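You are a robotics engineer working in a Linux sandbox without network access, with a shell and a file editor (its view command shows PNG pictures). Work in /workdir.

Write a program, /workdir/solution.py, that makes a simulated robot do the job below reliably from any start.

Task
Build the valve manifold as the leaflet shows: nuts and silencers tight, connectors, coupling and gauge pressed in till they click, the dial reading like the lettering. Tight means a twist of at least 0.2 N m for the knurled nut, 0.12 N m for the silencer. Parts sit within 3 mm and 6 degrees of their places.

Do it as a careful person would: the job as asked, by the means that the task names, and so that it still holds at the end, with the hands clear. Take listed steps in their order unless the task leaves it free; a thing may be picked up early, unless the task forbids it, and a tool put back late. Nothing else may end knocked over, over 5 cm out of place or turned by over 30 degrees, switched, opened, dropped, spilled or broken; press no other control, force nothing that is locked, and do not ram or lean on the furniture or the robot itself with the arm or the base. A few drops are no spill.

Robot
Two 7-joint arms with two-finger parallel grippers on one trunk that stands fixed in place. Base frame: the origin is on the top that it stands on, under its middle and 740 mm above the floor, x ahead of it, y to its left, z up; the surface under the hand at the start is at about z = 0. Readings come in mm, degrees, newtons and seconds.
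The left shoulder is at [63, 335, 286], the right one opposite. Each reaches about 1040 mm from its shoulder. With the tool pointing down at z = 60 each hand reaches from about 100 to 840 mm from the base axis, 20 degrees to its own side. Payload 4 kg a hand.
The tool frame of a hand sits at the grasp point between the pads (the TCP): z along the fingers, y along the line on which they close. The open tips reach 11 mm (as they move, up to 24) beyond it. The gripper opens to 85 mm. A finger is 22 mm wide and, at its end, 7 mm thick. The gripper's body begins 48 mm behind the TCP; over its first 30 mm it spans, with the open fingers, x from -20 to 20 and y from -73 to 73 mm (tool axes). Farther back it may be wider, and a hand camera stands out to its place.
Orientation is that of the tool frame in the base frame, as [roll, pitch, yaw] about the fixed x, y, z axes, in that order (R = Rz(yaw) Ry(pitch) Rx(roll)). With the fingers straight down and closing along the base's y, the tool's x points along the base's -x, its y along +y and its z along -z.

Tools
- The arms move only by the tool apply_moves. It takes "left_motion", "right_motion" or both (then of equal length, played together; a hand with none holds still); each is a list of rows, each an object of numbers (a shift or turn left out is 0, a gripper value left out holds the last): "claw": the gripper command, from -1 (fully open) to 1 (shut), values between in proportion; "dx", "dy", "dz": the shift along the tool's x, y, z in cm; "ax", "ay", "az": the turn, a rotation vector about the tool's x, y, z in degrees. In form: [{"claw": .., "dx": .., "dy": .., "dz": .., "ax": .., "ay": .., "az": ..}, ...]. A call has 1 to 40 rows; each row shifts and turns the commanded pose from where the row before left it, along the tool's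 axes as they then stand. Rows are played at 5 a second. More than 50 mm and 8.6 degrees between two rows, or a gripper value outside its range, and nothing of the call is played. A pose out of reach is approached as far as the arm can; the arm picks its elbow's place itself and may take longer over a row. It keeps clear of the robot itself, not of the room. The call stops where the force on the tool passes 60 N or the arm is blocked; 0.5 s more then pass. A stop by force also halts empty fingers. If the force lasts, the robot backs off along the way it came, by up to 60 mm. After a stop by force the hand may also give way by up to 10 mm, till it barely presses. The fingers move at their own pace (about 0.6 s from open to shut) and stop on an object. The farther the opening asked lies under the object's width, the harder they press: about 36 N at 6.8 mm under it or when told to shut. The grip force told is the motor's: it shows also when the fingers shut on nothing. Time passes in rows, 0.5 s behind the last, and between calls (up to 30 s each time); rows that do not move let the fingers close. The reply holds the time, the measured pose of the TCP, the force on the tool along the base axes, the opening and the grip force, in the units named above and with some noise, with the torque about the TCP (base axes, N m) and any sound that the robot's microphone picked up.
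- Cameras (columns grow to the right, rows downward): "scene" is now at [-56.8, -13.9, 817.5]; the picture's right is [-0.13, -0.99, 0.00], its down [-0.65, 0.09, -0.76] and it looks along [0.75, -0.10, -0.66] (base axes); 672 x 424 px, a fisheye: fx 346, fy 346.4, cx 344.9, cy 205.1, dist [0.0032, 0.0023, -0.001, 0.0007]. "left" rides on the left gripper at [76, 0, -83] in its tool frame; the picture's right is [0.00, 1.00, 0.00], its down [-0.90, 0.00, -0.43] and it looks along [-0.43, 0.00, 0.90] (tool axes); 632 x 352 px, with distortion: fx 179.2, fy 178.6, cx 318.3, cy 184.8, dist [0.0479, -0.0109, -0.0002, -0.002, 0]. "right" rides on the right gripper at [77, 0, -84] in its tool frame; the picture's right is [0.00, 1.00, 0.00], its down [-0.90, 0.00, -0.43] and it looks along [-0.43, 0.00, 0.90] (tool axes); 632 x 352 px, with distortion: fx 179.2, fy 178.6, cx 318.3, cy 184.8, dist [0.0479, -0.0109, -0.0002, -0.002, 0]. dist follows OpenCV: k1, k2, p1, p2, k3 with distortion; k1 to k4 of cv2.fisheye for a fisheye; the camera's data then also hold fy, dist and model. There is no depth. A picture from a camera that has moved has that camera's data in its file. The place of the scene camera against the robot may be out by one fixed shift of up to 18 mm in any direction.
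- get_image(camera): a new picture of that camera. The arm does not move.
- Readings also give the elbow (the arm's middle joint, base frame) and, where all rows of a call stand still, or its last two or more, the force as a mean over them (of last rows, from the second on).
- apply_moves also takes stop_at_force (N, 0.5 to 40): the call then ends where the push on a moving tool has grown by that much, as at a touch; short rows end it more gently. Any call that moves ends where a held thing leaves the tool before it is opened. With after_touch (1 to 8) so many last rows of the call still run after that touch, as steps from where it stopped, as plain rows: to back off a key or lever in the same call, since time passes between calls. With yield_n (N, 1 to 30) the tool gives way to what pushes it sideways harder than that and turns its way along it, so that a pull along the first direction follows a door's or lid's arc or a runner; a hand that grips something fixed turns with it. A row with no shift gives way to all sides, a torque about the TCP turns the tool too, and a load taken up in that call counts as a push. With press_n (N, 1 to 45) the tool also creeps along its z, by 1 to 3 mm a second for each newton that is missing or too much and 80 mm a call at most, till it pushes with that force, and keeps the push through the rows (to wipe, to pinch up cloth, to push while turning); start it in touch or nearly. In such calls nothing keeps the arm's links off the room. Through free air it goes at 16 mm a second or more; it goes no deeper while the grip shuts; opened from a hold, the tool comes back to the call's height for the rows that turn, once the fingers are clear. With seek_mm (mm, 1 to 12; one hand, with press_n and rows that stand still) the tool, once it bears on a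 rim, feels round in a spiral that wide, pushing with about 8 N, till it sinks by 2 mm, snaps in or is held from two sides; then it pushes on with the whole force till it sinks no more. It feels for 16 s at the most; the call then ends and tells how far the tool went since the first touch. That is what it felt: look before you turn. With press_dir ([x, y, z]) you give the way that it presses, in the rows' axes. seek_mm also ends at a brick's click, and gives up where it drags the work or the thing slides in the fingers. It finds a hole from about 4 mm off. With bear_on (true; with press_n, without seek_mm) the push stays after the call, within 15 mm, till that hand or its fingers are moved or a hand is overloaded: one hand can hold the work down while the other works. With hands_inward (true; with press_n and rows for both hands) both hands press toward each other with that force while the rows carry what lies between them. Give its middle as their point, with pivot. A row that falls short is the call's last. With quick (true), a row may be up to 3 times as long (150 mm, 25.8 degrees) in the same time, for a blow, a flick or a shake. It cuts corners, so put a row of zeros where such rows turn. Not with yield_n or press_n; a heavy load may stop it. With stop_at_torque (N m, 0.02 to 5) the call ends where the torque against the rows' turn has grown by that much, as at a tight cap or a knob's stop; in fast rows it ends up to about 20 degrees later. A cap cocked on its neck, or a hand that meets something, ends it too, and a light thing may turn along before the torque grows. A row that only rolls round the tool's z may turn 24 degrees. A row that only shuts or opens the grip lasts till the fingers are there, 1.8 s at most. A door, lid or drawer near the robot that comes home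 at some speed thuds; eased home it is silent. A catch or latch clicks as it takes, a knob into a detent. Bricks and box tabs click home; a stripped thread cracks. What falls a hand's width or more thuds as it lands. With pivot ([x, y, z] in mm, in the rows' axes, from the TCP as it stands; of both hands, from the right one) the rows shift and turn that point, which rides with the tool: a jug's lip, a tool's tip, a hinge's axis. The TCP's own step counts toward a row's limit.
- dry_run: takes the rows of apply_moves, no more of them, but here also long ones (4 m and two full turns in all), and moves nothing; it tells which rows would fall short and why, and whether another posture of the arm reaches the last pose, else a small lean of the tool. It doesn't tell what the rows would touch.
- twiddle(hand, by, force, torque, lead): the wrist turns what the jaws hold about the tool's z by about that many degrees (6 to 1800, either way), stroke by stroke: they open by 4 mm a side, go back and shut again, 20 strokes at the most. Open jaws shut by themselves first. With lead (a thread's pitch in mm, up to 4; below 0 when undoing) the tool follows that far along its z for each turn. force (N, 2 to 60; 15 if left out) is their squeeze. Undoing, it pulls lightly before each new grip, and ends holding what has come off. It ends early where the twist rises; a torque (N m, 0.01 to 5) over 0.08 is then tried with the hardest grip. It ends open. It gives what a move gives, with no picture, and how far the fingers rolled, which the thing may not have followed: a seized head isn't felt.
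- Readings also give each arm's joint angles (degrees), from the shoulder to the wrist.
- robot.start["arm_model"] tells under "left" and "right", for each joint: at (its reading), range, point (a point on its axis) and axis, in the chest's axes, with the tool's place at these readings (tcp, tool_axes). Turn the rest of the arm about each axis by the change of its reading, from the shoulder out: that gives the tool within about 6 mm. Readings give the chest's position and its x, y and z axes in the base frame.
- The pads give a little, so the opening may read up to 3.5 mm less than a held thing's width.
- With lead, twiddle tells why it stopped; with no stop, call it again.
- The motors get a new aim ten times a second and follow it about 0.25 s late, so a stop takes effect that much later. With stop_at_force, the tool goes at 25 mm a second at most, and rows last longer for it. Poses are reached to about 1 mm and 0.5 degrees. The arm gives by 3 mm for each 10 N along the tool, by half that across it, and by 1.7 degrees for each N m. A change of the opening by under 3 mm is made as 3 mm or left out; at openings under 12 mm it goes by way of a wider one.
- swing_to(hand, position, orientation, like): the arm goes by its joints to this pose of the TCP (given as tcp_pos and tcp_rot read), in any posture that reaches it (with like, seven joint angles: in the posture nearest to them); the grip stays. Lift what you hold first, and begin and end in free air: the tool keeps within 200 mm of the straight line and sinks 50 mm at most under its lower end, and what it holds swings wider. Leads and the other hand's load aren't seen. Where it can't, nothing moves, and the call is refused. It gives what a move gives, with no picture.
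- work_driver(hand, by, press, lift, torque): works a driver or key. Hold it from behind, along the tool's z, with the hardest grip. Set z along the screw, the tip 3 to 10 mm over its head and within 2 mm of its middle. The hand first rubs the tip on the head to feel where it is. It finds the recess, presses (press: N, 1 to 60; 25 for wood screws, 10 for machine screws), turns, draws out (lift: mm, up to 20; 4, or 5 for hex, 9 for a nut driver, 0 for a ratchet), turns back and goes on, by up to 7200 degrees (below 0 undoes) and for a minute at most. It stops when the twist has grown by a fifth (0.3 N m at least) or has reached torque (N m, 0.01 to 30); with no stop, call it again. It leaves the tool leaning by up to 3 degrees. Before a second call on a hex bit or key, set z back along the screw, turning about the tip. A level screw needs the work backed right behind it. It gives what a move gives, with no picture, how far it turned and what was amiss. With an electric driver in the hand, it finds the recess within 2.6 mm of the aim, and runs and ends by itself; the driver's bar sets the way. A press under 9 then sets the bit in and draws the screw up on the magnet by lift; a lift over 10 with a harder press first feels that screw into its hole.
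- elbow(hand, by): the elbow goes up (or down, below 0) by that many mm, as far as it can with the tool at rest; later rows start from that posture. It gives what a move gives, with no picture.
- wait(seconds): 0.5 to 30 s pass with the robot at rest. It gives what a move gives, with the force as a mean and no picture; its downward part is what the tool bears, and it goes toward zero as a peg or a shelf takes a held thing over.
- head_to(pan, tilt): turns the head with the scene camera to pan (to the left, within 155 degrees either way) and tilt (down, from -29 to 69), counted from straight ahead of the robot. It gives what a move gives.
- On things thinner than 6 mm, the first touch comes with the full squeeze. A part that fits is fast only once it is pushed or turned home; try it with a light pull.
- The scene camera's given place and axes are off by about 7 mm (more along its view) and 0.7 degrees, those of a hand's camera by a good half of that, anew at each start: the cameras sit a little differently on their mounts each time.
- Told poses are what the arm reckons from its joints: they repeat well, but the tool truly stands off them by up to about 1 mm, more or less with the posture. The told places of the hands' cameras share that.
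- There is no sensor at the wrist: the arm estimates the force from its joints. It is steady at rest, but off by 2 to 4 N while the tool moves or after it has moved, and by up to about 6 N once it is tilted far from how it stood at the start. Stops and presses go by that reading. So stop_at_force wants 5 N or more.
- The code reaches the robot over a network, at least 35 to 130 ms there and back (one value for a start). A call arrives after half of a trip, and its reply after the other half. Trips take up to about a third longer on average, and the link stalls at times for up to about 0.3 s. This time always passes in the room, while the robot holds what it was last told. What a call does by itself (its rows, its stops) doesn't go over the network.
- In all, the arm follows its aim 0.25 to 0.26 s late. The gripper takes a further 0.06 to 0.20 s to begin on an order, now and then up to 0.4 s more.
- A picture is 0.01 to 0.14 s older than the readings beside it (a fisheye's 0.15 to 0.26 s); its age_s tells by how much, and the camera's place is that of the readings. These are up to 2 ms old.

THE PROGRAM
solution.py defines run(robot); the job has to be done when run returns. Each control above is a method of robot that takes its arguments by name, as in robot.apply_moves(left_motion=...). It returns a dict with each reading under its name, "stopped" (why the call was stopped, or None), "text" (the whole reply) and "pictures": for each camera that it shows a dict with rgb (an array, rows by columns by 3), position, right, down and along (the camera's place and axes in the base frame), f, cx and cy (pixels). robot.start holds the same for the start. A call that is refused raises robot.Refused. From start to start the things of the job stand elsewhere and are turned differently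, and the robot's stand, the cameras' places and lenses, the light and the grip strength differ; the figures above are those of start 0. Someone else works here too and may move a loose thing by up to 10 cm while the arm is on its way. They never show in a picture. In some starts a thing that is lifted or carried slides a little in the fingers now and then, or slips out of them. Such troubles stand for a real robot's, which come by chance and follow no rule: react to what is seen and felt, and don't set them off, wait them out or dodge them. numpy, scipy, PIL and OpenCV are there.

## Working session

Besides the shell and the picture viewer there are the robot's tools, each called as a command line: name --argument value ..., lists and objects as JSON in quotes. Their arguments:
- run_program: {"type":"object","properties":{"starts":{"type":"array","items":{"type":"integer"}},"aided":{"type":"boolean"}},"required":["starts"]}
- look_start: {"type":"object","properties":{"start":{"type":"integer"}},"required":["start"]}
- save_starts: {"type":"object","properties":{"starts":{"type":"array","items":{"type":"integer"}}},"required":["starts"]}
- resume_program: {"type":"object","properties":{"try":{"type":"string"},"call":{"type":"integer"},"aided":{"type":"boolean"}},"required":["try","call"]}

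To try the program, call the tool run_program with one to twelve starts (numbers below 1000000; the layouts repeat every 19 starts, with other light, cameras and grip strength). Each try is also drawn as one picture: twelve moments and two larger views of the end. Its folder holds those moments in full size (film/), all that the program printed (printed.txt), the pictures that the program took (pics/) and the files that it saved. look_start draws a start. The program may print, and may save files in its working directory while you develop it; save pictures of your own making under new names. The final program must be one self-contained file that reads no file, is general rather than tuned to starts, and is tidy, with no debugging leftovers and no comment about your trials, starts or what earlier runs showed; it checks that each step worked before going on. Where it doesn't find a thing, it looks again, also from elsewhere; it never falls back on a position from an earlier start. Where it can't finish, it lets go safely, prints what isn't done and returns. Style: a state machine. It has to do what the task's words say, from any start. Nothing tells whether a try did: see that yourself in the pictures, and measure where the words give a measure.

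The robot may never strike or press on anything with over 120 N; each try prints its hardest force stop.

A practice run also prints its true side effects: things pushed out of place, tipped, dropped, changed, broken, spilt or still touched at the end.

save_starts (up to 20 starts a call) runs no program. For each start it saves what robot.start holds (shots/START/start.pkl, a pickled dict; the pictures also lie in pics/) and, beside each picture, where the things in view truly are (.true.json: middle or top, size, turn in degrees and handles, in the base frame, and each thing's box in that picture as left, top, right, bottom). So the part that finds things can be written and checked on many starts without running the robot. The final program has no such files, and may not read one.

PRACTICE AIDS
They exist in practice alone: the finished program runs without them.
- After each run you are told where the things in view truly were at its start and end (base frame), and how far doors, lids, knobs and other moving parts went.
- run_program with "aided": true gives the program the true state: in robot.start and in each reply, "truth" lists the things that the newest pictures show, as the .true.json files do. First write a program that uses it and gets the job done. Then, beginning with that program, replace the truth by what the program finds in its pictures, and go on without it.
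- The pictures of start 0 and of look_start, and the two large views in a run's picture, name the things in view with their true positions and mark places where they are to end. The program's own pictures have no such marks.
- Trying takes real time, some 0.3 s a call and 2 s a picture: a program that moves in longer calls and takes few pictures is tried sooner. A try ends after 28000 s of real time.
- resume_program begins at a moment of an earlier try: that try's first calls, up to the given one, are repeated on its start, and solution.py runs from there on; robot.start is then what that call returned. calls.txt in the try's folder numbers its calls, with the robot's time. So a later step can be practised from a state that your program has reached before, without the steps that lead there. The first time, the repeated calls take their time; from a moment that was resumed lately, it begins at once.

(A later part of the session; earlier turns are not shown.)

```bash
cd /workdir && cat src/j_pilot.py src/k_scout.py src/e_rig.py
```

```text
# ---------------------------------------------------------------------------
# Moving the acting arm
# ---------------------------------------------------------------------------

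class Setback(Exception):
    """A step hasn't worked."""


def other(arm):
    return ARMS[1 - ARMS.index(arm)]


class Pilot:
    """Takes the acting arm about while the other one waits out of the way."""

    def __init__(self, rig, bench):
        self.rig, self.bench, self.arm = rig, bench, ARMS[0]
        self.margin, self.refused, self.way_out, self.hold = 50., [], [], None

    @property
    def tool(self):
        return self.rig.tool(self.arm)

    def load(self, arm):
        return self.hold.load() if self.hold and arm == self.arm else finger_balls(round(self.rig.width(arm)))

    def space(self, arm, *but):
        """The space of an arm as things stand."""
        return Space(arm, self.bench.bodies(*but), self.rig.limbs(other(arm)), self.rig.joints(arm), self.refused)

    def spaces(self, *but):
        """The acting arm's space, and that of the other one once the acting arm is parked."""
        spaces = {arm: self.space(arm, *but) for arm in (self.arm, other(self.arm))}
        for joints in self.parking(self.arm)[:1]:
            hand = hand_balls(forward(self.arm, joints)[2], FULL_OPENING)
            spaces[other(self.arm)].other_arm = np.r_[link_balls(self.arm, joints), hand]
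        return spaces

    def parking(self, arm):
        """Postures near the shoulder, those farthest from the work first."""
        space = self.space(arm)
        work = np.array([self.bench.places[fixture][:3, 3] for fixture in WORK])
        postures = [space.outward(azimuth, 250, 380) for azimuth in range(-80, 81, 10)]
        postures = [q for q in postures if q is not None and space.arm_clearance([q], finger_balls(85)) > 45]
        return sorted(postures, key=lambda q: -np.linalg.norm(work - forward(arm, q)[1], axis=1).min())

    def park(self, arm):
        for joints in self.parking(arm):
            if travel(joints, self.rig.joints(arm)) < 12:
                return
            if self.space(arm).route(joints, self.load(arm), self.margin):
                return self.go(forward(arm, joints)[2], joints, arm)

    def go(self, T, joints, arm=None):
        """Through free air to a tool pose in a given posture."""
        arm = arm or self.arm
        stations = self.space(arm).route(joints, self.load(arm), self.margin)
        try:
            if stations is None:
                raise Setback('there is no free way')
            for q in stations:
                self.swing(arm, T if q is stations[-1] else forward(arm, q)[2], q)
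        except self.rig.robot.Refused as refusal:
            stations = None
            raise Setback(str(refusal)) from refusal
        finally:
            self.refused += [(arm, T)] * (stations is None)

    def swing(self, arm, T, joints):
        """A swing that is refused is tried in halves."""
        start = self.rig.joints(arm)
        try:
            if not self.rig.swing(arm, T, joints):
                raise Setback(self.rig.readings['stopped'])
        except self.rig.robot.Refused:
            if travel(start, joints) < 30:
                raise
            self.swing(arm, forward(arm, (start + joints) / 2)[2], (start + joints) / 2)
            self.swing(arm, T, joints)

    def straight(self, T, step=25., **guards):
        if not self.rig.move(self.arm, T, step, **guards):
            raise Setback(self.rig.readings['stopped'])

    def feel(self, T, force=7.):
        """Straight toward a pose until the hand touches something; tells how far short it has stopped."""
        direction = unit((T - self.rig.aims[self.arm])[:3, 3])
        self.rig.move(self.arm, T, 4., stop_at_force=force)
        return (T - self.tool)[:3, 3] @ direction

    def true_to(self, T):
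        """The aim that brings the tool to this pose, given by how much it misses its present aim."""
        return moved(T, np.clip((self.rig.aims[self.arm] - self.tool)[:3, 3], -1.5, 1.5))

    def press(self, rows, force, **options):
        """Plays rows while the tool pushes straight down."""
        reply = self.rig.play(self.arm, rows, press_n=force, press_dir=(-self.tool[2, :3]).tolist(), **options)
        self.rig.aims[self.arm] = self.tool
        return reply

    def withdraw(self):
        while self.way_out:
            self.straight(self.way_out.pop(0))

    def look(self):
        self.rig.play(self.arm, [STILL])
        return self.rig.look(self.arm)

    def look_at(self, target, distance, unlike=(), obliquity=10.):
        """A view of the target from a place unlike those of some other views; None if there is no such place."""
        for _ in range(3):
            point = self.space(self.arm).viewpoint(target, distance, self.load(self.arm), self.margin,
                                                   [view.tools[view.camera] for view in unlike], obliquity)
            if point is None:
                break
            known = len(self.refused)
            try:
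                self.go(*point)
                return self.look()
            except Setback:
                if len(self.refused) == known:
                    raise
        return None

    def look_round(self, targets, distance, obliquity=25.):
        """Views of the targets, each from another side."""
        views = []
        for target in targets:
            views += filter(None, [self.look_at(target, distance, views[-3:], obliquity)])
        return views


# ---------------------------------------------------------------------------
# Keeping the bench up to date
# ---------------------------------------------------------------------------

HEAD_POSES = ((-40, 62), (5, 65), (45, 58))
GOOD_MATCH, FAIR_MATCH = .72, .45


class Scout:
    def __init__(self, pilot):
        self.pilot, self.rig, self.bench, self.calibrated = pilot, pilot.rig, pilot.bench, set()

    def overview(self, fixtures, pan=0.):
        """Finds fixtures anywhere on the table with the head's camera."""
        views, poses = [], [flat_pose(400, 100, yaw) for yaw in range(-180, 180, 6)]
        for turned_by, tilted_by in HEAD_POSES:
            self.rig.call('head_to', pan=turned_by + pan, tilt=tilted_by)
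            self.rig.call('wait', seconds=.5)
            views.append(self.rig.look('scene'))
        for fixture in fixtures:
            if self.bench.seek_fixture(fixture, views, poses, (450, 750), 10) < .3:
                raise Setback(f'the {NAMES[fixture]} is not in sight')
        return views

    def use(self, arm):
        """Makes an arm the acting one; gives the views that its camera's calibration has taken."""
        if arm != self.pilot.arm or not self.calibrated:
            self.pilot.park(other(arm))
            self.pilot.arm = arm
        return [] if arm in self.calibrated else self.calibrate()

    def calibrate(self):
        pilot, bench, views = self.pilot, self.bench, []
        self.rig.grip(pilot.arm, FULL_OPENING)
        for x, distance, obliquity in ((0, 300, 10), (-70, 240, 30), (70, 240, 10), (0, 240, 30),
                                       (40, 270, 20), (-40, 270, 5)):
            target = carry(bench.places[PLATE], (x, 0, PLATE_TOP))
            views += filter(None, [pilot.look_at(target, distance, views, obliquity)])
            if len(views) == 1:
                yaws = [a + b for a in (0, 180) for b in range(-9, 10, 3)]
                bench.seek_fixture(PLATE, views, [bench.places[PLATE] @ turn(2, yaw) for yaw in yaws], 110, 5)
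            if len(views) >= 4 and bench.calibrate(views) > GOOD_MATCH:
                self.calibrated.add(pilot.arm)
                return views
        self.rig.mounts[pilot.arm] = HERE
        raise Setback('the pictures of the plate disagree')

    def track(self, fixture, views):
        """Fits a fixture anew; if it fits badly, it is sought all about its old place."""
        bench, before = self.bench, self.bench.places[fixture]
        match, near = bench.refit(fixture, views), bench.places[fixture]
        if match < GOOD_MATCH or gap(before, near)[0] > 3:
            poses = [before @ turn(2, yaw) for yaw in range(-35, 36, 5)]
            bench.seek_fixture(fixture, views[-1:], poses, 120, 5)
            wide = bench.refit(fixture, views[-1:])
            if wide < match + .03:
                bench.places[fixture] = near
            match = max(match, wide)
        if match < FAIR_MATCH:
            bench.places[fixture] = before
        return match >= FAIR_MATCH

    def find_again(self, fixture):
        """Looks for a fixture from farther off, and then over the whole table."""
        for attempt in range(2):
            views = self.pilot.look_round([self.bench.places[fixture][:3, 3]], 330, 10)
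            if views and self.track(fixture, views):
                return
            if not attempt:
                self.pilot.park(self.pilot.arm)
                self.overview([fixture])
        raise Setback(f'the {NAMES[fixture]} is not in sight')

    def spot(self, kind, T, views, *but):
        return Spot(kind, carry(T, kind.shape.middle), views, self.bench.bodies(*but))

    def standing(self, kind, place, T, views, *but):
        """The best sighting of a part on a place's stud or in its hole, at any height; None if it isn't there."""
        spot = self.spot(kind, T, views, *but)
        heights = np.arange(0, min(place.depth, 16) + 1, 4) if place in kind.seats else [0]
        sightings = [spot.judge(moved(T, height * UP), (.7, .7, 1.5, 1, 1, 2)) for height in heights if spot.views]
        sightings = [(s.score - .04 * height, s) for s, height in zip(sightings, heights) if s.is_sure]
        return max(sightings, key=lambda pair: pair[0])[1] if sightings else None

    def take_stock(self, views, centre, half, seats=()):
        """Adds the missing parts that the views show: in pockets, on some seats, or lying about the centre."""
        bench = self.bench
        for kind in bench.missing():
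            for place in kind.pockets + [seat for seat in seats if seat in kind.seats]:
                if kind in bench.missing() and bench.is_free(place):
                    sighting = self.standing(kind, place, bench.pose(place), views)
                    if sighting:
                        bench.add(kind, sighting.pose, place)
        for level in (0., (TRAY_TOP + PLATE_TOP) / 2):
            self.find_loose(views, vec(*centre[:2], level), half)

    def find_loose(self, views, centre, half):
        bench, found = self.bench, []
        backdrops = [Backdrop(view, bench.bodies()) for view in views if bench.missing()]
        for kind in dict.fromkeys(bench.missing()):
            poses = [moved(T, centre) for poses in kind.ways_to_lie(45) for T in poses]
            for T in best_places(backdrops, kind.shape, poses, half, 4, bench.missing().count(kind) + 2):
                spot = self.spot(kind, T, views)
                found += [(spot.identify(), kind)] if spot.views else []
        taken = []
        for sighting, kind in sorted(found, key=lambda pair: -pair[0].merit):
            middle = carry(sighting.pose, kind.shape.middle)
            if (sighting.is_sure and sighting.merit > .3 and kind in bench.missing()
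                    and all(np.linalg.norm(middle - point) > 22 for point in taken)):
                taken.append(middle)
                bench.add(kind, sighting.pose)

    def locate(self, part):
        """A close look at a loose part from two sides."""
        bench, middle = self.bench, carry(self.bench.pose(part), part.kind.shape.middle)
        self.rig.grip(self.pilot.arm, FULL_OPENING)
        views = self.pilot.look_round([middle] * 2, 220)
        if not views:
            raise Setback(f'there is no view of the {part.kind.name}')
        for fixture in WORK:
            if fixture.distance(carry(inverse(bench.places[fixture]), middle[None]))[0] < 60:
                self.track(fixture, views)
        bench.lose(part)
        known = len(bench.parts)
        self.take_stock(views, middle, 36, [part.place])
        for found in bench.parts[known:]:
            if found.kind is part.kind:
                found.seen_by, bench.last_seen = part.seen_by | {self.pilot.arm}, None

    def search(self, kind, seats):
        """Looks where a part was last seen, at the fixtures, and then all over the table, until one is found."""
        bench, count = self.bench, self.bench.missing().count(kind)
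        first = bench.places[kind.pockets[0].base][:3, 3] if bench.last_seen is None else bench.last_seen * (1, 1, 0)
        grid = [vec(x, y, 0) for x in (60, 260, 460, 660) for y in range(-700, 800, 200)]
        grid = [point for point in grid if carry(inverse(bench.places[WALL]), point)[1] < -40]
        targets = [first] + sorted([bench.places[f][:3, 3] for f in WORK] + grid,
                                   key=lambda point: np.linalg.norm(point - first))
        for target in targets:
            reaches = {arm: np.linalg.norm(target - SHOULDERS[arm]) - 200 * (arm == self.pilot.arm) for arm in ARMS}
            self.use(min(ARMS, key=reaches.get))
            self.rig.grip(self.pilot.arm, FULL_OPENING)
            views = self.pilot.look_round([target] * 2, 280, 15)
            for fixture in WORK if views else []:
                if np.linalg.norm(bench.places[fixture][:3, 3] - target) < 220:
                    self.track(fixture, views)
            if views:
                self.take_stock(views, target, 170, seats)
            if bench.missing().count(kind) < count:
                bench.last_seen = None
                return True
        return False

    def measure_hold(self, view, slack):
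        """The held part's pose in the tool frame as a view shows it, slid or not; None if it can't be made out."""
        hold, arm = self.pilot.hold, self.pilot.arm
        held, fall = inverse(hold.tool), unit(-view.tools[arm][2, :3] * (1, 0, 1))
        pivot = shift(z=tip_reach(hold.width) - 6)

        def fitted(T, sigma):
            fit, = refine([Fit(hold.shape, T, sigma, arm)], [view], (), (4, 3, 2, 2, 1.5, 1.5))
            colour, count = support([backdrop], hold.shape, fit.in_room(view))
            return fit.match + .1 * colour / max(count, 1.), fit

        backdrop = Backdrop(view, self.bench.bodies(), carry(view.tools[arm] @ held, 60 * CUBE))
        merit, fit = fitted(held, (1.2, 1.2, .6, .4, slack, .4))
        turns = (0,) if merit > .8 else (0, -12, 12, -30, 30)
        starts = [moved(pivot @ turn(1, a) @ inverse(pivot) @ held, by * fall) for a in turns for by in (0, 4, 8, 13)]
        best, slid = max((fitted(T, (2.5, 1.2, 2.5, .4, 6, .4)) for T in starts), key=lambda pair: pair[0])
        distance, angle = gap(fit.pose, slid.pose)
        if best > merit + .06 and (distance > 1.8 or angle > 4):
            merit, fit = best, slid
        view.load = [(hold.shape, fit.in_room(view))]
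        return fit.pose if merit > .35 else None


# ---------------------------------------------------------------------------
# The link to the robot
# ---------------------------------------------------------------------------

STILL = {'dz': 0.}


def claw(width):
    return float(np.clip(1 - 2 * width / FULL_OPENING, -1, 1))


def row(delta):
    """A row of apply_moves from a shift in millimetres and a rotation vector."""
    return dict(zip(('dx', 'dy', 'dz', 'ax', 'ay', 'az'), map(float, np.r_[delta[:3] / 10, delta[3:]])))


class Rig:
    """Keeps the newest readings and the commanded tool poses."""

    def __init__(self, robot):
        self.robot, self.readings, self.sounds = robot, dict(robot.start), ''
        self.mounts = {camera: np.eye(4) for camera in ARMS + ('scene',)}
        self.aims = {arm: self.tool(arm) for arm in ARMS}

    def call(self, control, **arguments):
        reply = getattr(self.robot, control)(**arguments)
        self.readings.update(reply)
        self.sounds += str(reply.get('heard') or '')
        return reply

    def tool(self, arm):
        angles = self.readings[arm + '_tcp_rot']
        return pose(self.readings[arm + '_tcp_pos'], Rotation.from_euler('xyz', angles, degrees=True).as_matrix())

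    def joints(self, arm):
        return np.array(self.readings[arm + '_joint angles'], float)

    def width(self, arm):
        return float(self.readings[arm + '_gripper_width'])

    def force(self, arm):
        return np.array(self.readings[arm + '_wrist_force'], float)

    def limbs(self, arm, fingers=True):
        """Balls that hold an arm with its hand."""
        return np.r_[link_balls(arm, self.joints(arm)), hand_balls(self.tool(arm), self.width(arm) if fingers else None)]

    def look(self, camera):
        picture = self.call('get_image', camera=camera)['pictures'][camera]
        limbs = [link_balls(arm, self.joints(arm)) if arm == camera else self.limbs(arm, False) for arm in ARMS]
        return View(camera, picture, self.mounts, {arm: self.tool(arm) for arm in ARMS},
                    {arm: self.width(arm) for arm in ARMS}, np.concatenate(limbs))

    def play(self, arm, rows, **guards):
        return self.call('apply_moves', **{arm + '_motion': rows}, **guards)

    def rows_to(self, arm, goal, step):
        start = self.aims[arm]
        distance, angle = gap(start, goal)
        count = max(math.ceil(distance / step), math.ceil(angle / 8), 1)
        stations = [blend(start, goal, k / count) for k in range(count + 1)]
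        return [row(offset(a, b)) for a, b in zip(stations, stations[1:])]

    def move(self, arm, goal, step=45., settle=False, **guards):
        """A straight move; tells whether it ran to its end."""
        rows = self.rows_to(arm, goal, step) + [STILL] * settle
        for first in range(0, len(rows), 40):
            if self.play(arm, rows[first:first + 40], **guards)['stopped']:
                self.aims[arm] = self.tool(arm)
                return False
        self.aims[arm] = goal
        return True

    def swing(self, arm, goal, joints):
        angles = Rotation.from_matrix(goal[:3, :3]).as_euler('xyz', degrees=True)
        reply = self.call('swing_to', hand=arm, position=goal[:3, 3].tolist(), orientation=angles.tolist(),
                          like=joints.tolist())
        self.aims[arm] = self.tool(arm) if reply['stopped'] else goal
        return not reply['stopped']

    def grip(self, arm, width):
        self.play(arm, [{'claw': claw(width)}])
        return self.width(arm)
```

```bash
cd /workdir && cat src/g_kinds.py src/g_plan.py src/g_sight.py src/h_bench.py
```

```text
# ---------------------------------------------------------------------------
# The kinds of parts: how they lie, how they are held, where they belong
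# ---------------------------------------------------------------------------

SIDES = [sign * axis for axis in np.eye(3) for sign in (1, -1)]
RIGHT, LEFT, BACK, FRONT, TOP, BOTTOM = SIDES
ROLLS = [turn(2, a) for a in range(0, 360, 15)]


def tipped(degrees):
    """The direction that is up in a round part whose axis leans by this angle."""
    return turn(0, -degrees)[:3, 2]


class Grip:
    """The pads close along an axis of the part, on faces that overlap within a box."""

    def __init__(self, axis, x, y, z, cost=0.):
        self.axis, self.cost = axis, cost
        self.low, self.high = vec(x, y, z).T
        self.width = (self.high - self.low)[axis]


class Place:
    """Where a part can stand on a fixture (or, with no base, on the table); a stud or hole guides it over the depth."""

    def __init__(self, base, local, depth=0.):
        self.base, self.local, self.depth = base, local, depth


class Thread:
    """A part touches its thread at a height over its seat; it is tightened with the torque."""

    def __init__(self, height, lead, torque):
        self.height, self.lead, self.torque = height, lead, torque


class Kind:
    """rests are the directions that are up when the part lies still; twins are turns that leave it looking the same."""

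    def __init__(self, name, shape, grips, rests, pockets, seats, twins=(HERE,), thread=None, clicks=False):
        self.name, self.shape, self.grips, self.rests = name, shape, grips, rests
        self.pockets, self.seats, self.twins, self.thread, self.clicks = pockets, seats, twins, thread, clicks
        self.is_round = len(twins) >= len(ROLLS)

    def telling(self):
        """The colours of the small features, which tell one way of lying from another."""
        _, _, areas, colours = self.shape.skin
        return [c for c in ('brass', 'blue') if 0 < areas[colours == c].sum() < .15 * areas.sum()]

    def lying(self, up, yaw=0., level=0.):
        """The pose in which the part touches a level with this direction up and its middle over the origin."""
        T = turn(2, yaw) @ pose(R=aligning(up, UP))
        x, y, _ = carry(T, self.shape.middle)
        return moved(T, (-x, -y, level - carry(T, self.shape.corners)[:, 2].min()))

    def rests_at(self, T):
        if self.is_round:
            return any(abs(tilt(T) - angle_between(up, UP)) < 1 for up in self.rests)
        return any(angle_between(T[2, :3], up) < 1 for up in self.rests)

    def ways_to_lie(self, step, level=0.):
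        """Poses for every rest, and for ways to lean, at yaws this step apart."""
        others = [tipped(a) for a in (0, 25, 50, 130, 155, 180)] if self.is_round else SIDES
        ups = self.rests + [up for up in others if all(angle_between(up, rest) > 5 for rest in self.rests)]
        return [[self.lying(up, yaw, level) for yaw in range(0, 360, 360 if self.is_round and abs(up[2]) > .99 else step)]
                for up in ups]


def places(base, xs, y, z, depth=0.):
    return [Place(base, shift(x, y, z), depth) for x in xs]


def on_studs(z):
    return places(PLATE, STUDS, 22, z, STUD_TOP - z)


def either_way_up(twins, height):
    return twins + [shift(z=height) @ FLIPPED @ twin for twin in twins]


SILENCERS = Kind('silencer', SILENCER,
                 [Grip(0, (-11.4, 11.4), (-1, 1), (0, 10.7)), Grip(2, (-4, 4), (-4, 4), (-8, 35.6), 30)],
                 [tipped(102)], places(FITTING_TRAY, COLUMNS[:2], 33.5, TRAY_TOP, 8),
                 places(PLATE, (-110.7, 110.7), 30, PLATE_TOP, 8), ROLLS, Thread(6, 1.4, .2))
SEALS = Kind('seal plate', SEAL,
             [Grip(0, (-16, 16), (-18, 18), (0, 4)), Grip(1, (-13, 13), (-21, 21), (0, 4))],
             [TOP, BOTTOM], places(VALVE_TRAY, COLUMNS, -98.7, 29), on_studs(PLATE_TOP), either_way_up([HERE], 4))
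BODIES = Kind('valve body', BODY,
              [Grip(0, (-16, 16), (-21, 21), (0, 22)), Grip(1, (-4, 4), (-31, 21), (7, 15), 20),
               Grip(2, (-16, 16), (-21, 9), (0, 22))],
              [TOP, RIGHT, LEFT, FRONT], places(VALVE_TRAY, COLUMNS, -18.5, TRAY_TOP), on_studs(32))
COILS = Kind('coil', COIL,
             [Grip(0, (-15, 15), (-16, 18), (0, 31.6)), Grip(1, (-13, 13), (-50, 20), (0, 12), 20),
              Grip(2, (-15, 15), (-18, 20), (0, 31.6))],
             [TOP, RIGHT, LEFT, FRONT], places(VALVE_TRAY, COLUMNS, 89.4, TRAY_TOP), on_studs(54))
NUTS = Kind('knurled nut', NUT, [Grip(0, (-12.5, 12.5), (-1, 1), (0, 13)), Grip(2, (-9, 9), (-9, 9), (0, 13))],
            [TOP, tipped(90)], places(FITTING_TRAY, COLUMNS, -103.3, TRAY_TOP), on_studs(85.6),
            either_way_up(ROLLS, 13), Thread(6.3, 1., .3))
CONNECTORS = Kind('connector', CONNECTOR,
                  [Grip(0, (-12, 12), (-11, 11), (1, 25)), Grip(1, (-5, 5), (-25.6, 12), (9, 19), 10),
                   Grip(2, (-7, 7), (-2, 2), (-9, 27), 40)],
                  [RIGHT, LEFT, FRONT], places(FITTING_TRAY, COLUMNS, -30.3, TRAY_TOP, 9),
                  places(PLATE, STUDS, -14, 66, 9), clicks=True)
GAUGES = Kind('gauge', GAUGE, [Grip(0, (-20, 20), (-1, 1), (7, 24)), Grip(2, (-3, 3), (-3, 3), (-14, 25.5), 30)],
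              [tipped(90), BOTTOM], places(FITTING_TRAY, [0], 97.5, TRAY_TOP, 14),
              places(PLATE, [-105], -30, PLATE_TOP, 14), ROLLS, clicks=True)
COUPLINGS = Kind('coupling', COUPLING,
                 [Grip(0, (-9.4, 9.4), (-1, 1), (0, 20)), Grip(2, (-4, 4), (-4, 4), (-13, 24), 30)],
                 [tipped(90), BOTTOM], places(FITTING_TRAY, COLUMNS[2:], 33.5, TRAY_TOP, 13),
                 places(PLATE, [105], -30, PLATE_TOP, 13), ROLLS, clicks=True)
KINDS = (SILENCERS, SEALS, BODIES, COILS, NUTS, CONNECTORS, GAUGES, COUPLINGS)


# ---------------------------------------------------------------------------
# Free space: postures, views and ways through the air
# ---------------------------------------------------------------------------

SAFE_LEVEL, ROOM, STROKE_STEP, FULL_STROKE = 122., 3.5, 12, 168
VIEW_LEANS = ((0, 10), (0, 25), (15, 20), (30, 15), (-20, 10), (-35, 5), (-30, 20))


def down(yaw=0., pitch=0.):
    """The fingers pointing down, leaning toward the yaw by the pitch; the camera is on the other side."""
    return turn(2, yaw) @ turn(1, 180 - pitch)


def as_balls(points, radius=0.):
    return np.c_[points, np.full(len(points), radius)]


def travel(a, b):
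    return float(np.abs(a - b).max())


def along_pads(tool):
    """Directions in which a hand can leave what lies between its pads, the steepest first."""
    steepest = unit(UP - tool[2, 1] * tool[:3, 1])
    return [steepest, unit(steepest - tool[:3, 2]), -tool[:3, 2]]


class Way:
    """From a tool pose along a direction to a bend, and on to a top where the hand is over everything."""

    def __init__(self, direction, bend, top, joints):
        self.direction, self.bend, self.top, self.joints = direction, bend, top, joints


class Obstacles:
    """The table with the robot's trunk and some bodies on it."""

    def __init__(self, bodies):
        self.bodies = list(bodies) + [(TRUNK, HERE)]
        self.frames = [inverse(T) for _, T in self.bodies]
        self.middles = np.array([carry(T, shape.middle) for shape, T in self.bodies])
        self.radii = np.array([shape.radius for shape, _ in self.bodies])

    def clearance(self, balls, limit, floor=0.):
        """Least distance from the balls to the bodies and to a level, up to the limit."""
        centres, radii = balls[:, :3], balls[:, 3]
        least = min(limit, (centres[:, 2] - radii).min() - floor)
        boxed = np.clip(self.middles, centres.min(0), centres.max(0))
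        for i in np.flatnonzero(np.linalg.norm(boxed - self.middles, axis=1) < self.radii + radii.max() + limit):
            shape, local = self.bodies[i][0], carry(self.frames[i], centres)
            near = np.maximum(shape.low - local, local - shape.high).max(1) - radii < least
            if near.any():
                least = min(least, (shape.distance(local[near]) - radii[near]).min())
        return least

    def level(self, point):
        """Height of the plate or tray under a point, else that of the table."""
        above = vec(point[0], point[1], 500)
        drops = [shape.solids[0].entry(carry(T, above), -UP[None])[0]
                 for (shape, _), T in zip(self.bodies, self.frames) if shape in WORK]
        return 500 - min(drops + [500.])


class Space(Obstacles):
    """What one arm has to keep clear of."""

    def __init__(self, arm, bodies, other_arm, joints, refused=()):
        super().__init__(bodies)
        self.arm, self.other_arm, self.joints, self.refused = arm, other_arm, joints, refused

    def arm_clearance(self, joints, load=None, limit=60., floor=0.):
        """Clearance of links and hand, and of the balls of a load (tool frame), along a list of postures."""
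        balls = []
        for q in joints:
            T = forward(self.arm, q)[2]
            balls += [link_balls(self.arm, q)[2:], hand_balls(T)]
            if load is not None:
                balls.append(np.c_[carry(T, load[:, :3]), load[:, 3]])
        balls = np.concatenate(balls)
        apart = np.linalg.norm(balls[:, None, :3] - self.other_arm[:, :3], axis=2) - balls[:, 3:] - self.other_arm[:, 3]
        return min(self.clearance(balls, limit, floor), apart.min() - 15)

    def postures(self, poses, margin=8., load=None):
        """Joint angles for tool poses that follow one another, or None."""
        if any(arm == self.arm and (np.array(gap(T, P)) < (12, 8)).all() for arm, P in self.refused for T in poses):
            return None
        for swivel in (0, 25, -25, 50, -50):
            joints = [joints_for(self.arm, T, swivel) for T in poses]
            if any(q is None for q in joints) or max(travel(q, joints[0]) for q in joints) > 100:
                continue
            if self.arm_clearance(joints, load, margin) >= margin:
                return joints
        return None

    def room(self, tool, width, lift=ROOM):
        """The room about the fingers; when lifted, that at their sides."""
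        return self.clearance(as_balls(carry(tool, finger_points(round(width))) + lift * UP), ROOM)

    def way(self, tool, points, directions, depth, lowest=np.inf):
        """The way along the first of the directions in which the points come free."""
        balls = hand_balls(tool)
        least = self.clearance(as_balls(points), 1.) - .7
        lowest = min(lowest, points[:, 2].min(), (balls[:, 2] - balls[:, 3]).min())
        inward = unit((SHOULDERS[self.arm] - tool[:3, 3]) * (1, 1, 0))
        for direction, pull in itertools.product(directions, (0, 45)):
            bend = max(45., depth + 12) * direction
            top = bend + max(SAFE_LEVEL - lowest - bend[2], 0.) * UP + pull * inward
            shifts = [k * direction for k in (4, 10, 18, 30, 45)] + [(2 * bend + top) / 3, (bend + 2 * top) / 3]
            if all(self.clearance(as_balls(points + by), least) >= least for by in shifts):
                joints = self.postures([tool, moved(tool, bend), moved(tool, top)])
                if joints:
                    return Way(direction, moved(tool, bend), moved(tool, top), joints[-1])
        return None

    def free_arc(self, tool, width):
        """How far the tool can roll back and on."""
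        arc = [0, 0]
        for end, step in ((1, STROKE_STEP), (0, -STROKE_STEP)):
            while arc[1] - arc[0] < FULL_STROKE and (end or arc[1] >= 48):
                rolls = [tool @ turn(2, arc[end] + k * step) for k in (0, 1)]
                if self.room(rolls[1], width) < ROOM or not self.postures(rolls):
                    break
                arc[end] += step
        return arc

    def viewpoint(self, target, distance, load, margin, unlike=(), obliquity=10.):
        """A tool pose, with its joints, whose camera sees the target: near the present one, unlike some others."""
        options = []
        for yaw, (pitch, slant) in itertools.product(range(0, 360, 30), VIEW_LEANS):
            T = down(yaw, pitch)
            eye = target - distance * (T @ turn(1, -slant))[:3, 2]
            T = moved(T, eye - T[:3, :3] @ CAMERA)
            joints = joints_for(self.arm, T)
            if joints is not None:
                cost = travel(joints, self.joints) + 2 * abs(pitch) + 4 * abs(abs(pitch + slant) - obliquity)
                cost += sum(max(0., 130 - gap(T, P)[1]) ** 2 / 25 for P in unlike)
                options.append((cost, len(options), T, eye))
        for _, _, T, eye in sorted(options):
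            joints = self.postures([T], margin, load)
            if joints and not hidden(eye, target[None], self.bodies, 110.)[0]:
                return T, joints[0]
        return None

    def route(self, goal, load, margin):
        """Postures between which the joints can turn evenly, from the present one to the goal; or None."""
        start = self.joints
        floor = SAFE_LEVEL - 20 - margin
        margin = self.arm_clearance([start, goal], load, margin, floor) - 3

        @functools.lru_cache(maxsize=None)
        def free(a, b):
            steps = np.linspace(a, b, 2 + int(travel(vec(*a), vec(*b)) / 2.5))
            return self.arm_clearance(steps, load, margin, floor) >= margin

        def raised(joints, by):
            return joints_for(self.arm, moved(forward(self.arm, joints)[2], (0, 0, by)))

        def detours():
            yield []
            middle = (start + goal) / 2
            for by in (50, 110, 190):
                yield from ([raised(middle, by)], [raised(start, by)], [raised(goal, by)],
                            [raised(start, by), raised(goal, by)])
            for reach, height in itertools.product((400, 300), (330, 420, 250)):
                drawn_in = [self.drawn_in(q, reach, height) for q in (start, middle, goal)]
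                yield from (drawn_in[1:2], drawn_in[::2], [raised(start, 80)] + drawn_in[::2] + [raised(goal, 80)])

        for stations in detours():
            if all(q is not None for q in stations):
                path = [tuple(q) for q in [start] + stations + [goal]]
                if all(free(a, b) for a, b in zip(path, path[1:])):
                    return stations + [goal]
        return None

    def drawn_in(self, joints, reach, height):
        """The hand pointing down near its shoulder, in the direction in which the wrist lies at these joints."""
        x, y, _ = forward(self.arm, joints)[1] - SHOULDERS[self.arm]
        near = self.outward(math.degrees(math.atan2(y, x)), reach, height)
        return None if near is None else np.r_[near[:6], joints[6]]

    def outward(self, azimuth, reach, height):
        place = SHOULDERS[self.arm] * (1, 1, 0) + carry(turn(2, azimuth), (reach, 0, height))
        return joints_for(self.arm, moved(down(azimuth + 180), place))


# ---------------------------------------------------------------------------
# Recognising a part
# ---------------------------------------------------------------------------

CUBE = np.array(list(itertools.product((-1., 1.), repeat=3)))
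NEEDLE_YAW = 225.


def on_level(mm, degrees):
    """The expected error of a pose that can only shift and turn on its level."""
    return mm, mm, .05, .02, .02, degrees


def anyhow(mm, degrees):
    return mm, mm, mm, degrees, degrees, degrees


class Sighting:
    """A pose of a part, with how well the colours (about -3 to 3) and the edges (0 to 1) bear it out."""

    def __init__(self, T, colour, match, merit):
        self.pose, self.colour, self.match, self.merit = T, colour, match, merit
        self.score = colour + 5 * match
        self.is_sure = colour > -.6 and match > .35 and self.score > 2.6


class Spot:
    """The pictures that show a place among known bodies, for judging which part lies there and how."""

    def __init__(self, kind, point, views, bodies):
        self.kind, self.point, self.bodies, self.obstacles = kind, point, bodies, Obstacles(bodies)
        probes = point + 9 * CUBE + (0, 0, 4)
        views = [view for view in views if view.within(view.project(point[None]), 8)[0]
                 and hidden(view.eye, probes, bodies + view.hands()).mean() < .7]
        self.views = sorted(views, key=lambda view: np.linalg.norm(view.eye - point))[:4]
        around = point + (kind.shape.radius + 36) * CUBE
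        self.backdrops = [Backdrop(view, bodies, around, telling=kind.telling) for view in self.views]
        scales = [view.focal[0] / np.linalg.norm(view.eye - point) for view in self.views]
        self.size = max(kind.shape.skin[2].sum() / 4 * np.square(scales).sum(), 1.)

    def merit(self, T):
        """Evidence of the colours, less a penalty if the part would float or sink into something."""
        touch = self.obstacles.clearance(as_balls(carry(T, self.kind.shape.points)), 10.)
        return support(self.backdrops, self.kind.shape, T)[0] / self.size - .15 * max(abs(touch) - 1.5, 0.)

    def judge(self, T, sigma, reaches=(4, 3, 2.5, 2, 1.5, 1.5)):
        fit, = refine([Fit(self.kind.shape, T, sigma)], self.views, self.bodies, reaches)
        total, count = support(self.backdrops, self.kind.shape, fit.pose)
        match = fit.match * min(fit.seen / 25, 1.)
        return Sighting(fit.pose, total / max(count, self.size / 4), match, self.merit(fit.pose) + match)

    def identify(self):
        """The likeliest pose: at rest on the table or a fixture, or leaning."""
        shape, guesses = self.kind.shape, []
        for level in {0., self.obstacles.level(self.point)}:
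            for poses in self.kind.ways_to_lie(12, level):
                poses = [moved(T, (*self.point[:2], 0)) for T in poses]
                guesses += best_poses(self.backdrops, shape, poses, 16, 2)[:3]
        guesses.sort(key=lambda T: -self.merit(T))
        found = sorted((self.judge(T, on_level(3, 8)) for T in guesses[:8]), key=lambda sighting: -sighting.merit)
        if found[0].merit > .3:
            other = [s for s in found if angle_between(s.pose[2, :3], found[0].pose[2, :3]) > 20][:1]
            found += [self.judge(climb(self.merit, s.pose, shape.middle, ((2.5, 10), (1.2, 5))), anyhow(2, 6))
                      for s in found[:1] + other if s.merit > found[0].merit - .6]
        return max(found, key=lambda sighting: sighting.merit + .25 * self.kind.rests_at(sighting.pose))


def needle_turn(views, poses):
    """How far a gauge is turned from the pose that it has in each view, by its needle; None if that isn't seen."""
    angles, radii = np.radians(np.arange(0, 360, 1.)), np.arange(3., 11.5, .5)[:, None]
    profile = np.zeros(360)
    for view, T in zip(views, poses):
        if unit(view.eye - carry(T, (0, 0, DIAL))) @ T[:3, 2] > .55:
            points = carry(T, np.stack(np.broadcast_arrays(radii * np.cos(angles), radii * np.sin(angles), DIAL), -1))
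            tones = sample(view.tones, view.project(points))[..., 1:].mean(-1)
            profile += np.percentile(np.median(tones, axis=1, keepdims=True) - tones, 25, axis=0)
    if profile.max() < .25:
        return None
    near = (profile.argmax() + np.arange(-15, 16))
    weights = np.maximum(profile[near % 360] - profile.max() / 2, 0)
    return wrap(near @ weights / weights.sum() - NEEDLE_YAW)


# ---------------------------------------------------------------------------
# What is known of the bench
# ---------------------------------------------------------------------------

NAMES = {PLATE: 'manifold plate', VALVE_TRAY: 'tray of valve parts', FITTING_TRAY: 'tray of fittings',
         LEAFLET: 'leaflet'}
APRONS = {fixture: Shape([block(x, y, (-1, 0), 'wood')], spacing=50) for fixture, x, y in (
    (PLATE, (-155, 155), (-80, 80)), (LEAFLET, (-250, 250), (-40, 0)),
    (VALVE_TRAY, (-102, 102), (-142, 142)), (FITTING_TRAY, (-102, 102), (-142, 142)))}


class Part:
    """A part in a pocket or on a seat, with its pose on that fixture; or a loose one, with its pose in the room."""

    def __init__(self, kind, place, local):
        self.kind, self.place, self.local, self.base = kind, place, local, place and place.base
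        self.is_home, self.turned, self.seen_by = False, 0., set()


class Bench:
    def __init__(self):
        self.places, self.parts, self.last_seen = {}, [], None

    def pose(self, thing):
        """The pose of a part or a place in the room."""
        return thing.local if thing.base is None else self.places[thing.base] @ thing.local

    def bodies(self, *but):
        """Every known thing as (shape, pose), but for some parts, or some fixtures with what is on them."""
        parts = [p for p in self.parts if p not in but and p.base in (None, *self.places)
                 and (p.base is None or p.base not in but)]
        return ([(shape, T) for shape, T in self.places.items() if shape not in but]
                + [(part.kind.shape, self.pose(part)) for part in parts])

    def add(self, kind, T, place=None):
        self.parts.append(Part(kind, place, None))
        self.correct(self.parts[-1], T)
        return self.parts[-1]

    def correct(self, part, T):
        part.local = T if part.base is None else inverse(self.places[part.base]) @ T

    def lose(self, part):
        self.last_seen = carry(self.pose(part), part.kind.shape.middle)
        self.parts.remove(part)

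    def missing(self):
        """A kind for each part whose place isn't known."""
        return [kind for kind in KINDS for _ in kind.seats[sum(part.kind is kind for part in self.parts):]]

    def open_seats(self, kind):
        return [seat for seat in kind.seats if not any(part.place is seat and part.is_home for part in self.parts)]

    def is_free(self, place):
        return all(part.place is not place for part in self.parts)

    def outfit(self, fixture):
        """A fixture and the parts on it, as bodies in its own frame."""
        return [(fixture, HERE)] + [(part.kind.shape, part.local) for part in self.parts if part.base is fixture]

    def refit(self, fixture, views):
        """Corrects a fixture's place by some millimetres; tells how well its edges match."""
        fit = Fit(joined(self.outfit(fixture), 3.5), self.places[fixture], on_level(3, 1.5))
        self.places[fixture] = refine([fit], views, self.bodies(fixture), (5, 4, 3, 2, 1.5, 1.5))[0].pose
        return fit.match

    def seek_fixture(self, fixture, views, poses, half, step):
        """Finds a fixture within a half width of the poses; tells how well its edges match."""
        others, outfit = self.bodies(fixture), self.outfit(fixture)
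        setting = joined(outfit + [(APRONS[fixture], HERE)], max(fixture.spacing, 7))
        backdrops = [Backdrop(view, others, table='any', telling=('red', 'blue')) for view in views]
        shape, fits = joined(outfit, max(fixture.spacing / 2, 3.5)), []
        for T in best_poses(backdrops, setting, poses, half, step)[:2]:
            fits += refine([Fit(shape, T, on_level(20, 6))], views, others, (10, 8, 6, 4, 3, 2, 2))
        fit = max(fits, key=lambda fit: fit.match)
        if fixture is not LEAFLET and any(gap(T, poses[0])[1] > 170 for T in poses):
            turned_round, = refine([Fit(shape, fit.pose @ turn(2, 180), on_level(5, 2))], views, others, (3, 2, 2))
            fit = max(fit, turned_round, key=lambda fit: fit.match)
        self.places[fixture] = fit.pose
        return fit.match

    def calibrate(self, views):
        """Corrects a hand camera's mount and the plate's place from pictures of the plate; tells their match."""
        shape, others = joined(self.outfit(PLATE), 3.5), self.bodies(PLATE)
        for half in (24, 8):
            sightings = []
            for view in views:
                self.seek_fixture(PLATE, [view], [self.places[PLATE]], half, 4)
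                sightings.append(self.places[PLATE])
            fit = Fit(shape, sightings[0], on_level(10, 3))
            fit_mount(views, fit, sightings, others)
            self.places[PLATE] = fit.pose
        return fit.match

    def seek_wall(self, views):
        """Finds the wall where the table ends behind the leaflet."""
        backdrops = [Backdrop(view, self.bodies(WALL), table='any') for view in views]
        x, y = np.meshgrid(np.arange(-500, 1100, 10.), np.arange(150, 450, 4.))
        lines = []
        for angle in range(-12, 13):
            T = self.places[LEAFLET] @ turn(2, angle)
            points, steps = carry(T, np.stack([x, y, 0 * x], -1)), 0
            for backdrop in backdrops:
                seen = backdrop.evidence('wood', points) != 0
                wood = sample(shades(backdrop.view), backdrop.view.project(points)) @ vec(1, 0, .25)
                steps += np.where(seen[:-4] & seen[4:], np.clip(wood[:-4] - wood[4:], -.3, .3), 0).sum(1)
            lines.append((steps.max(), angle, T @ shift(y=y[steps.argmax() + 2, 0])))
        self.places[WALL] = max(lines)[2]
```

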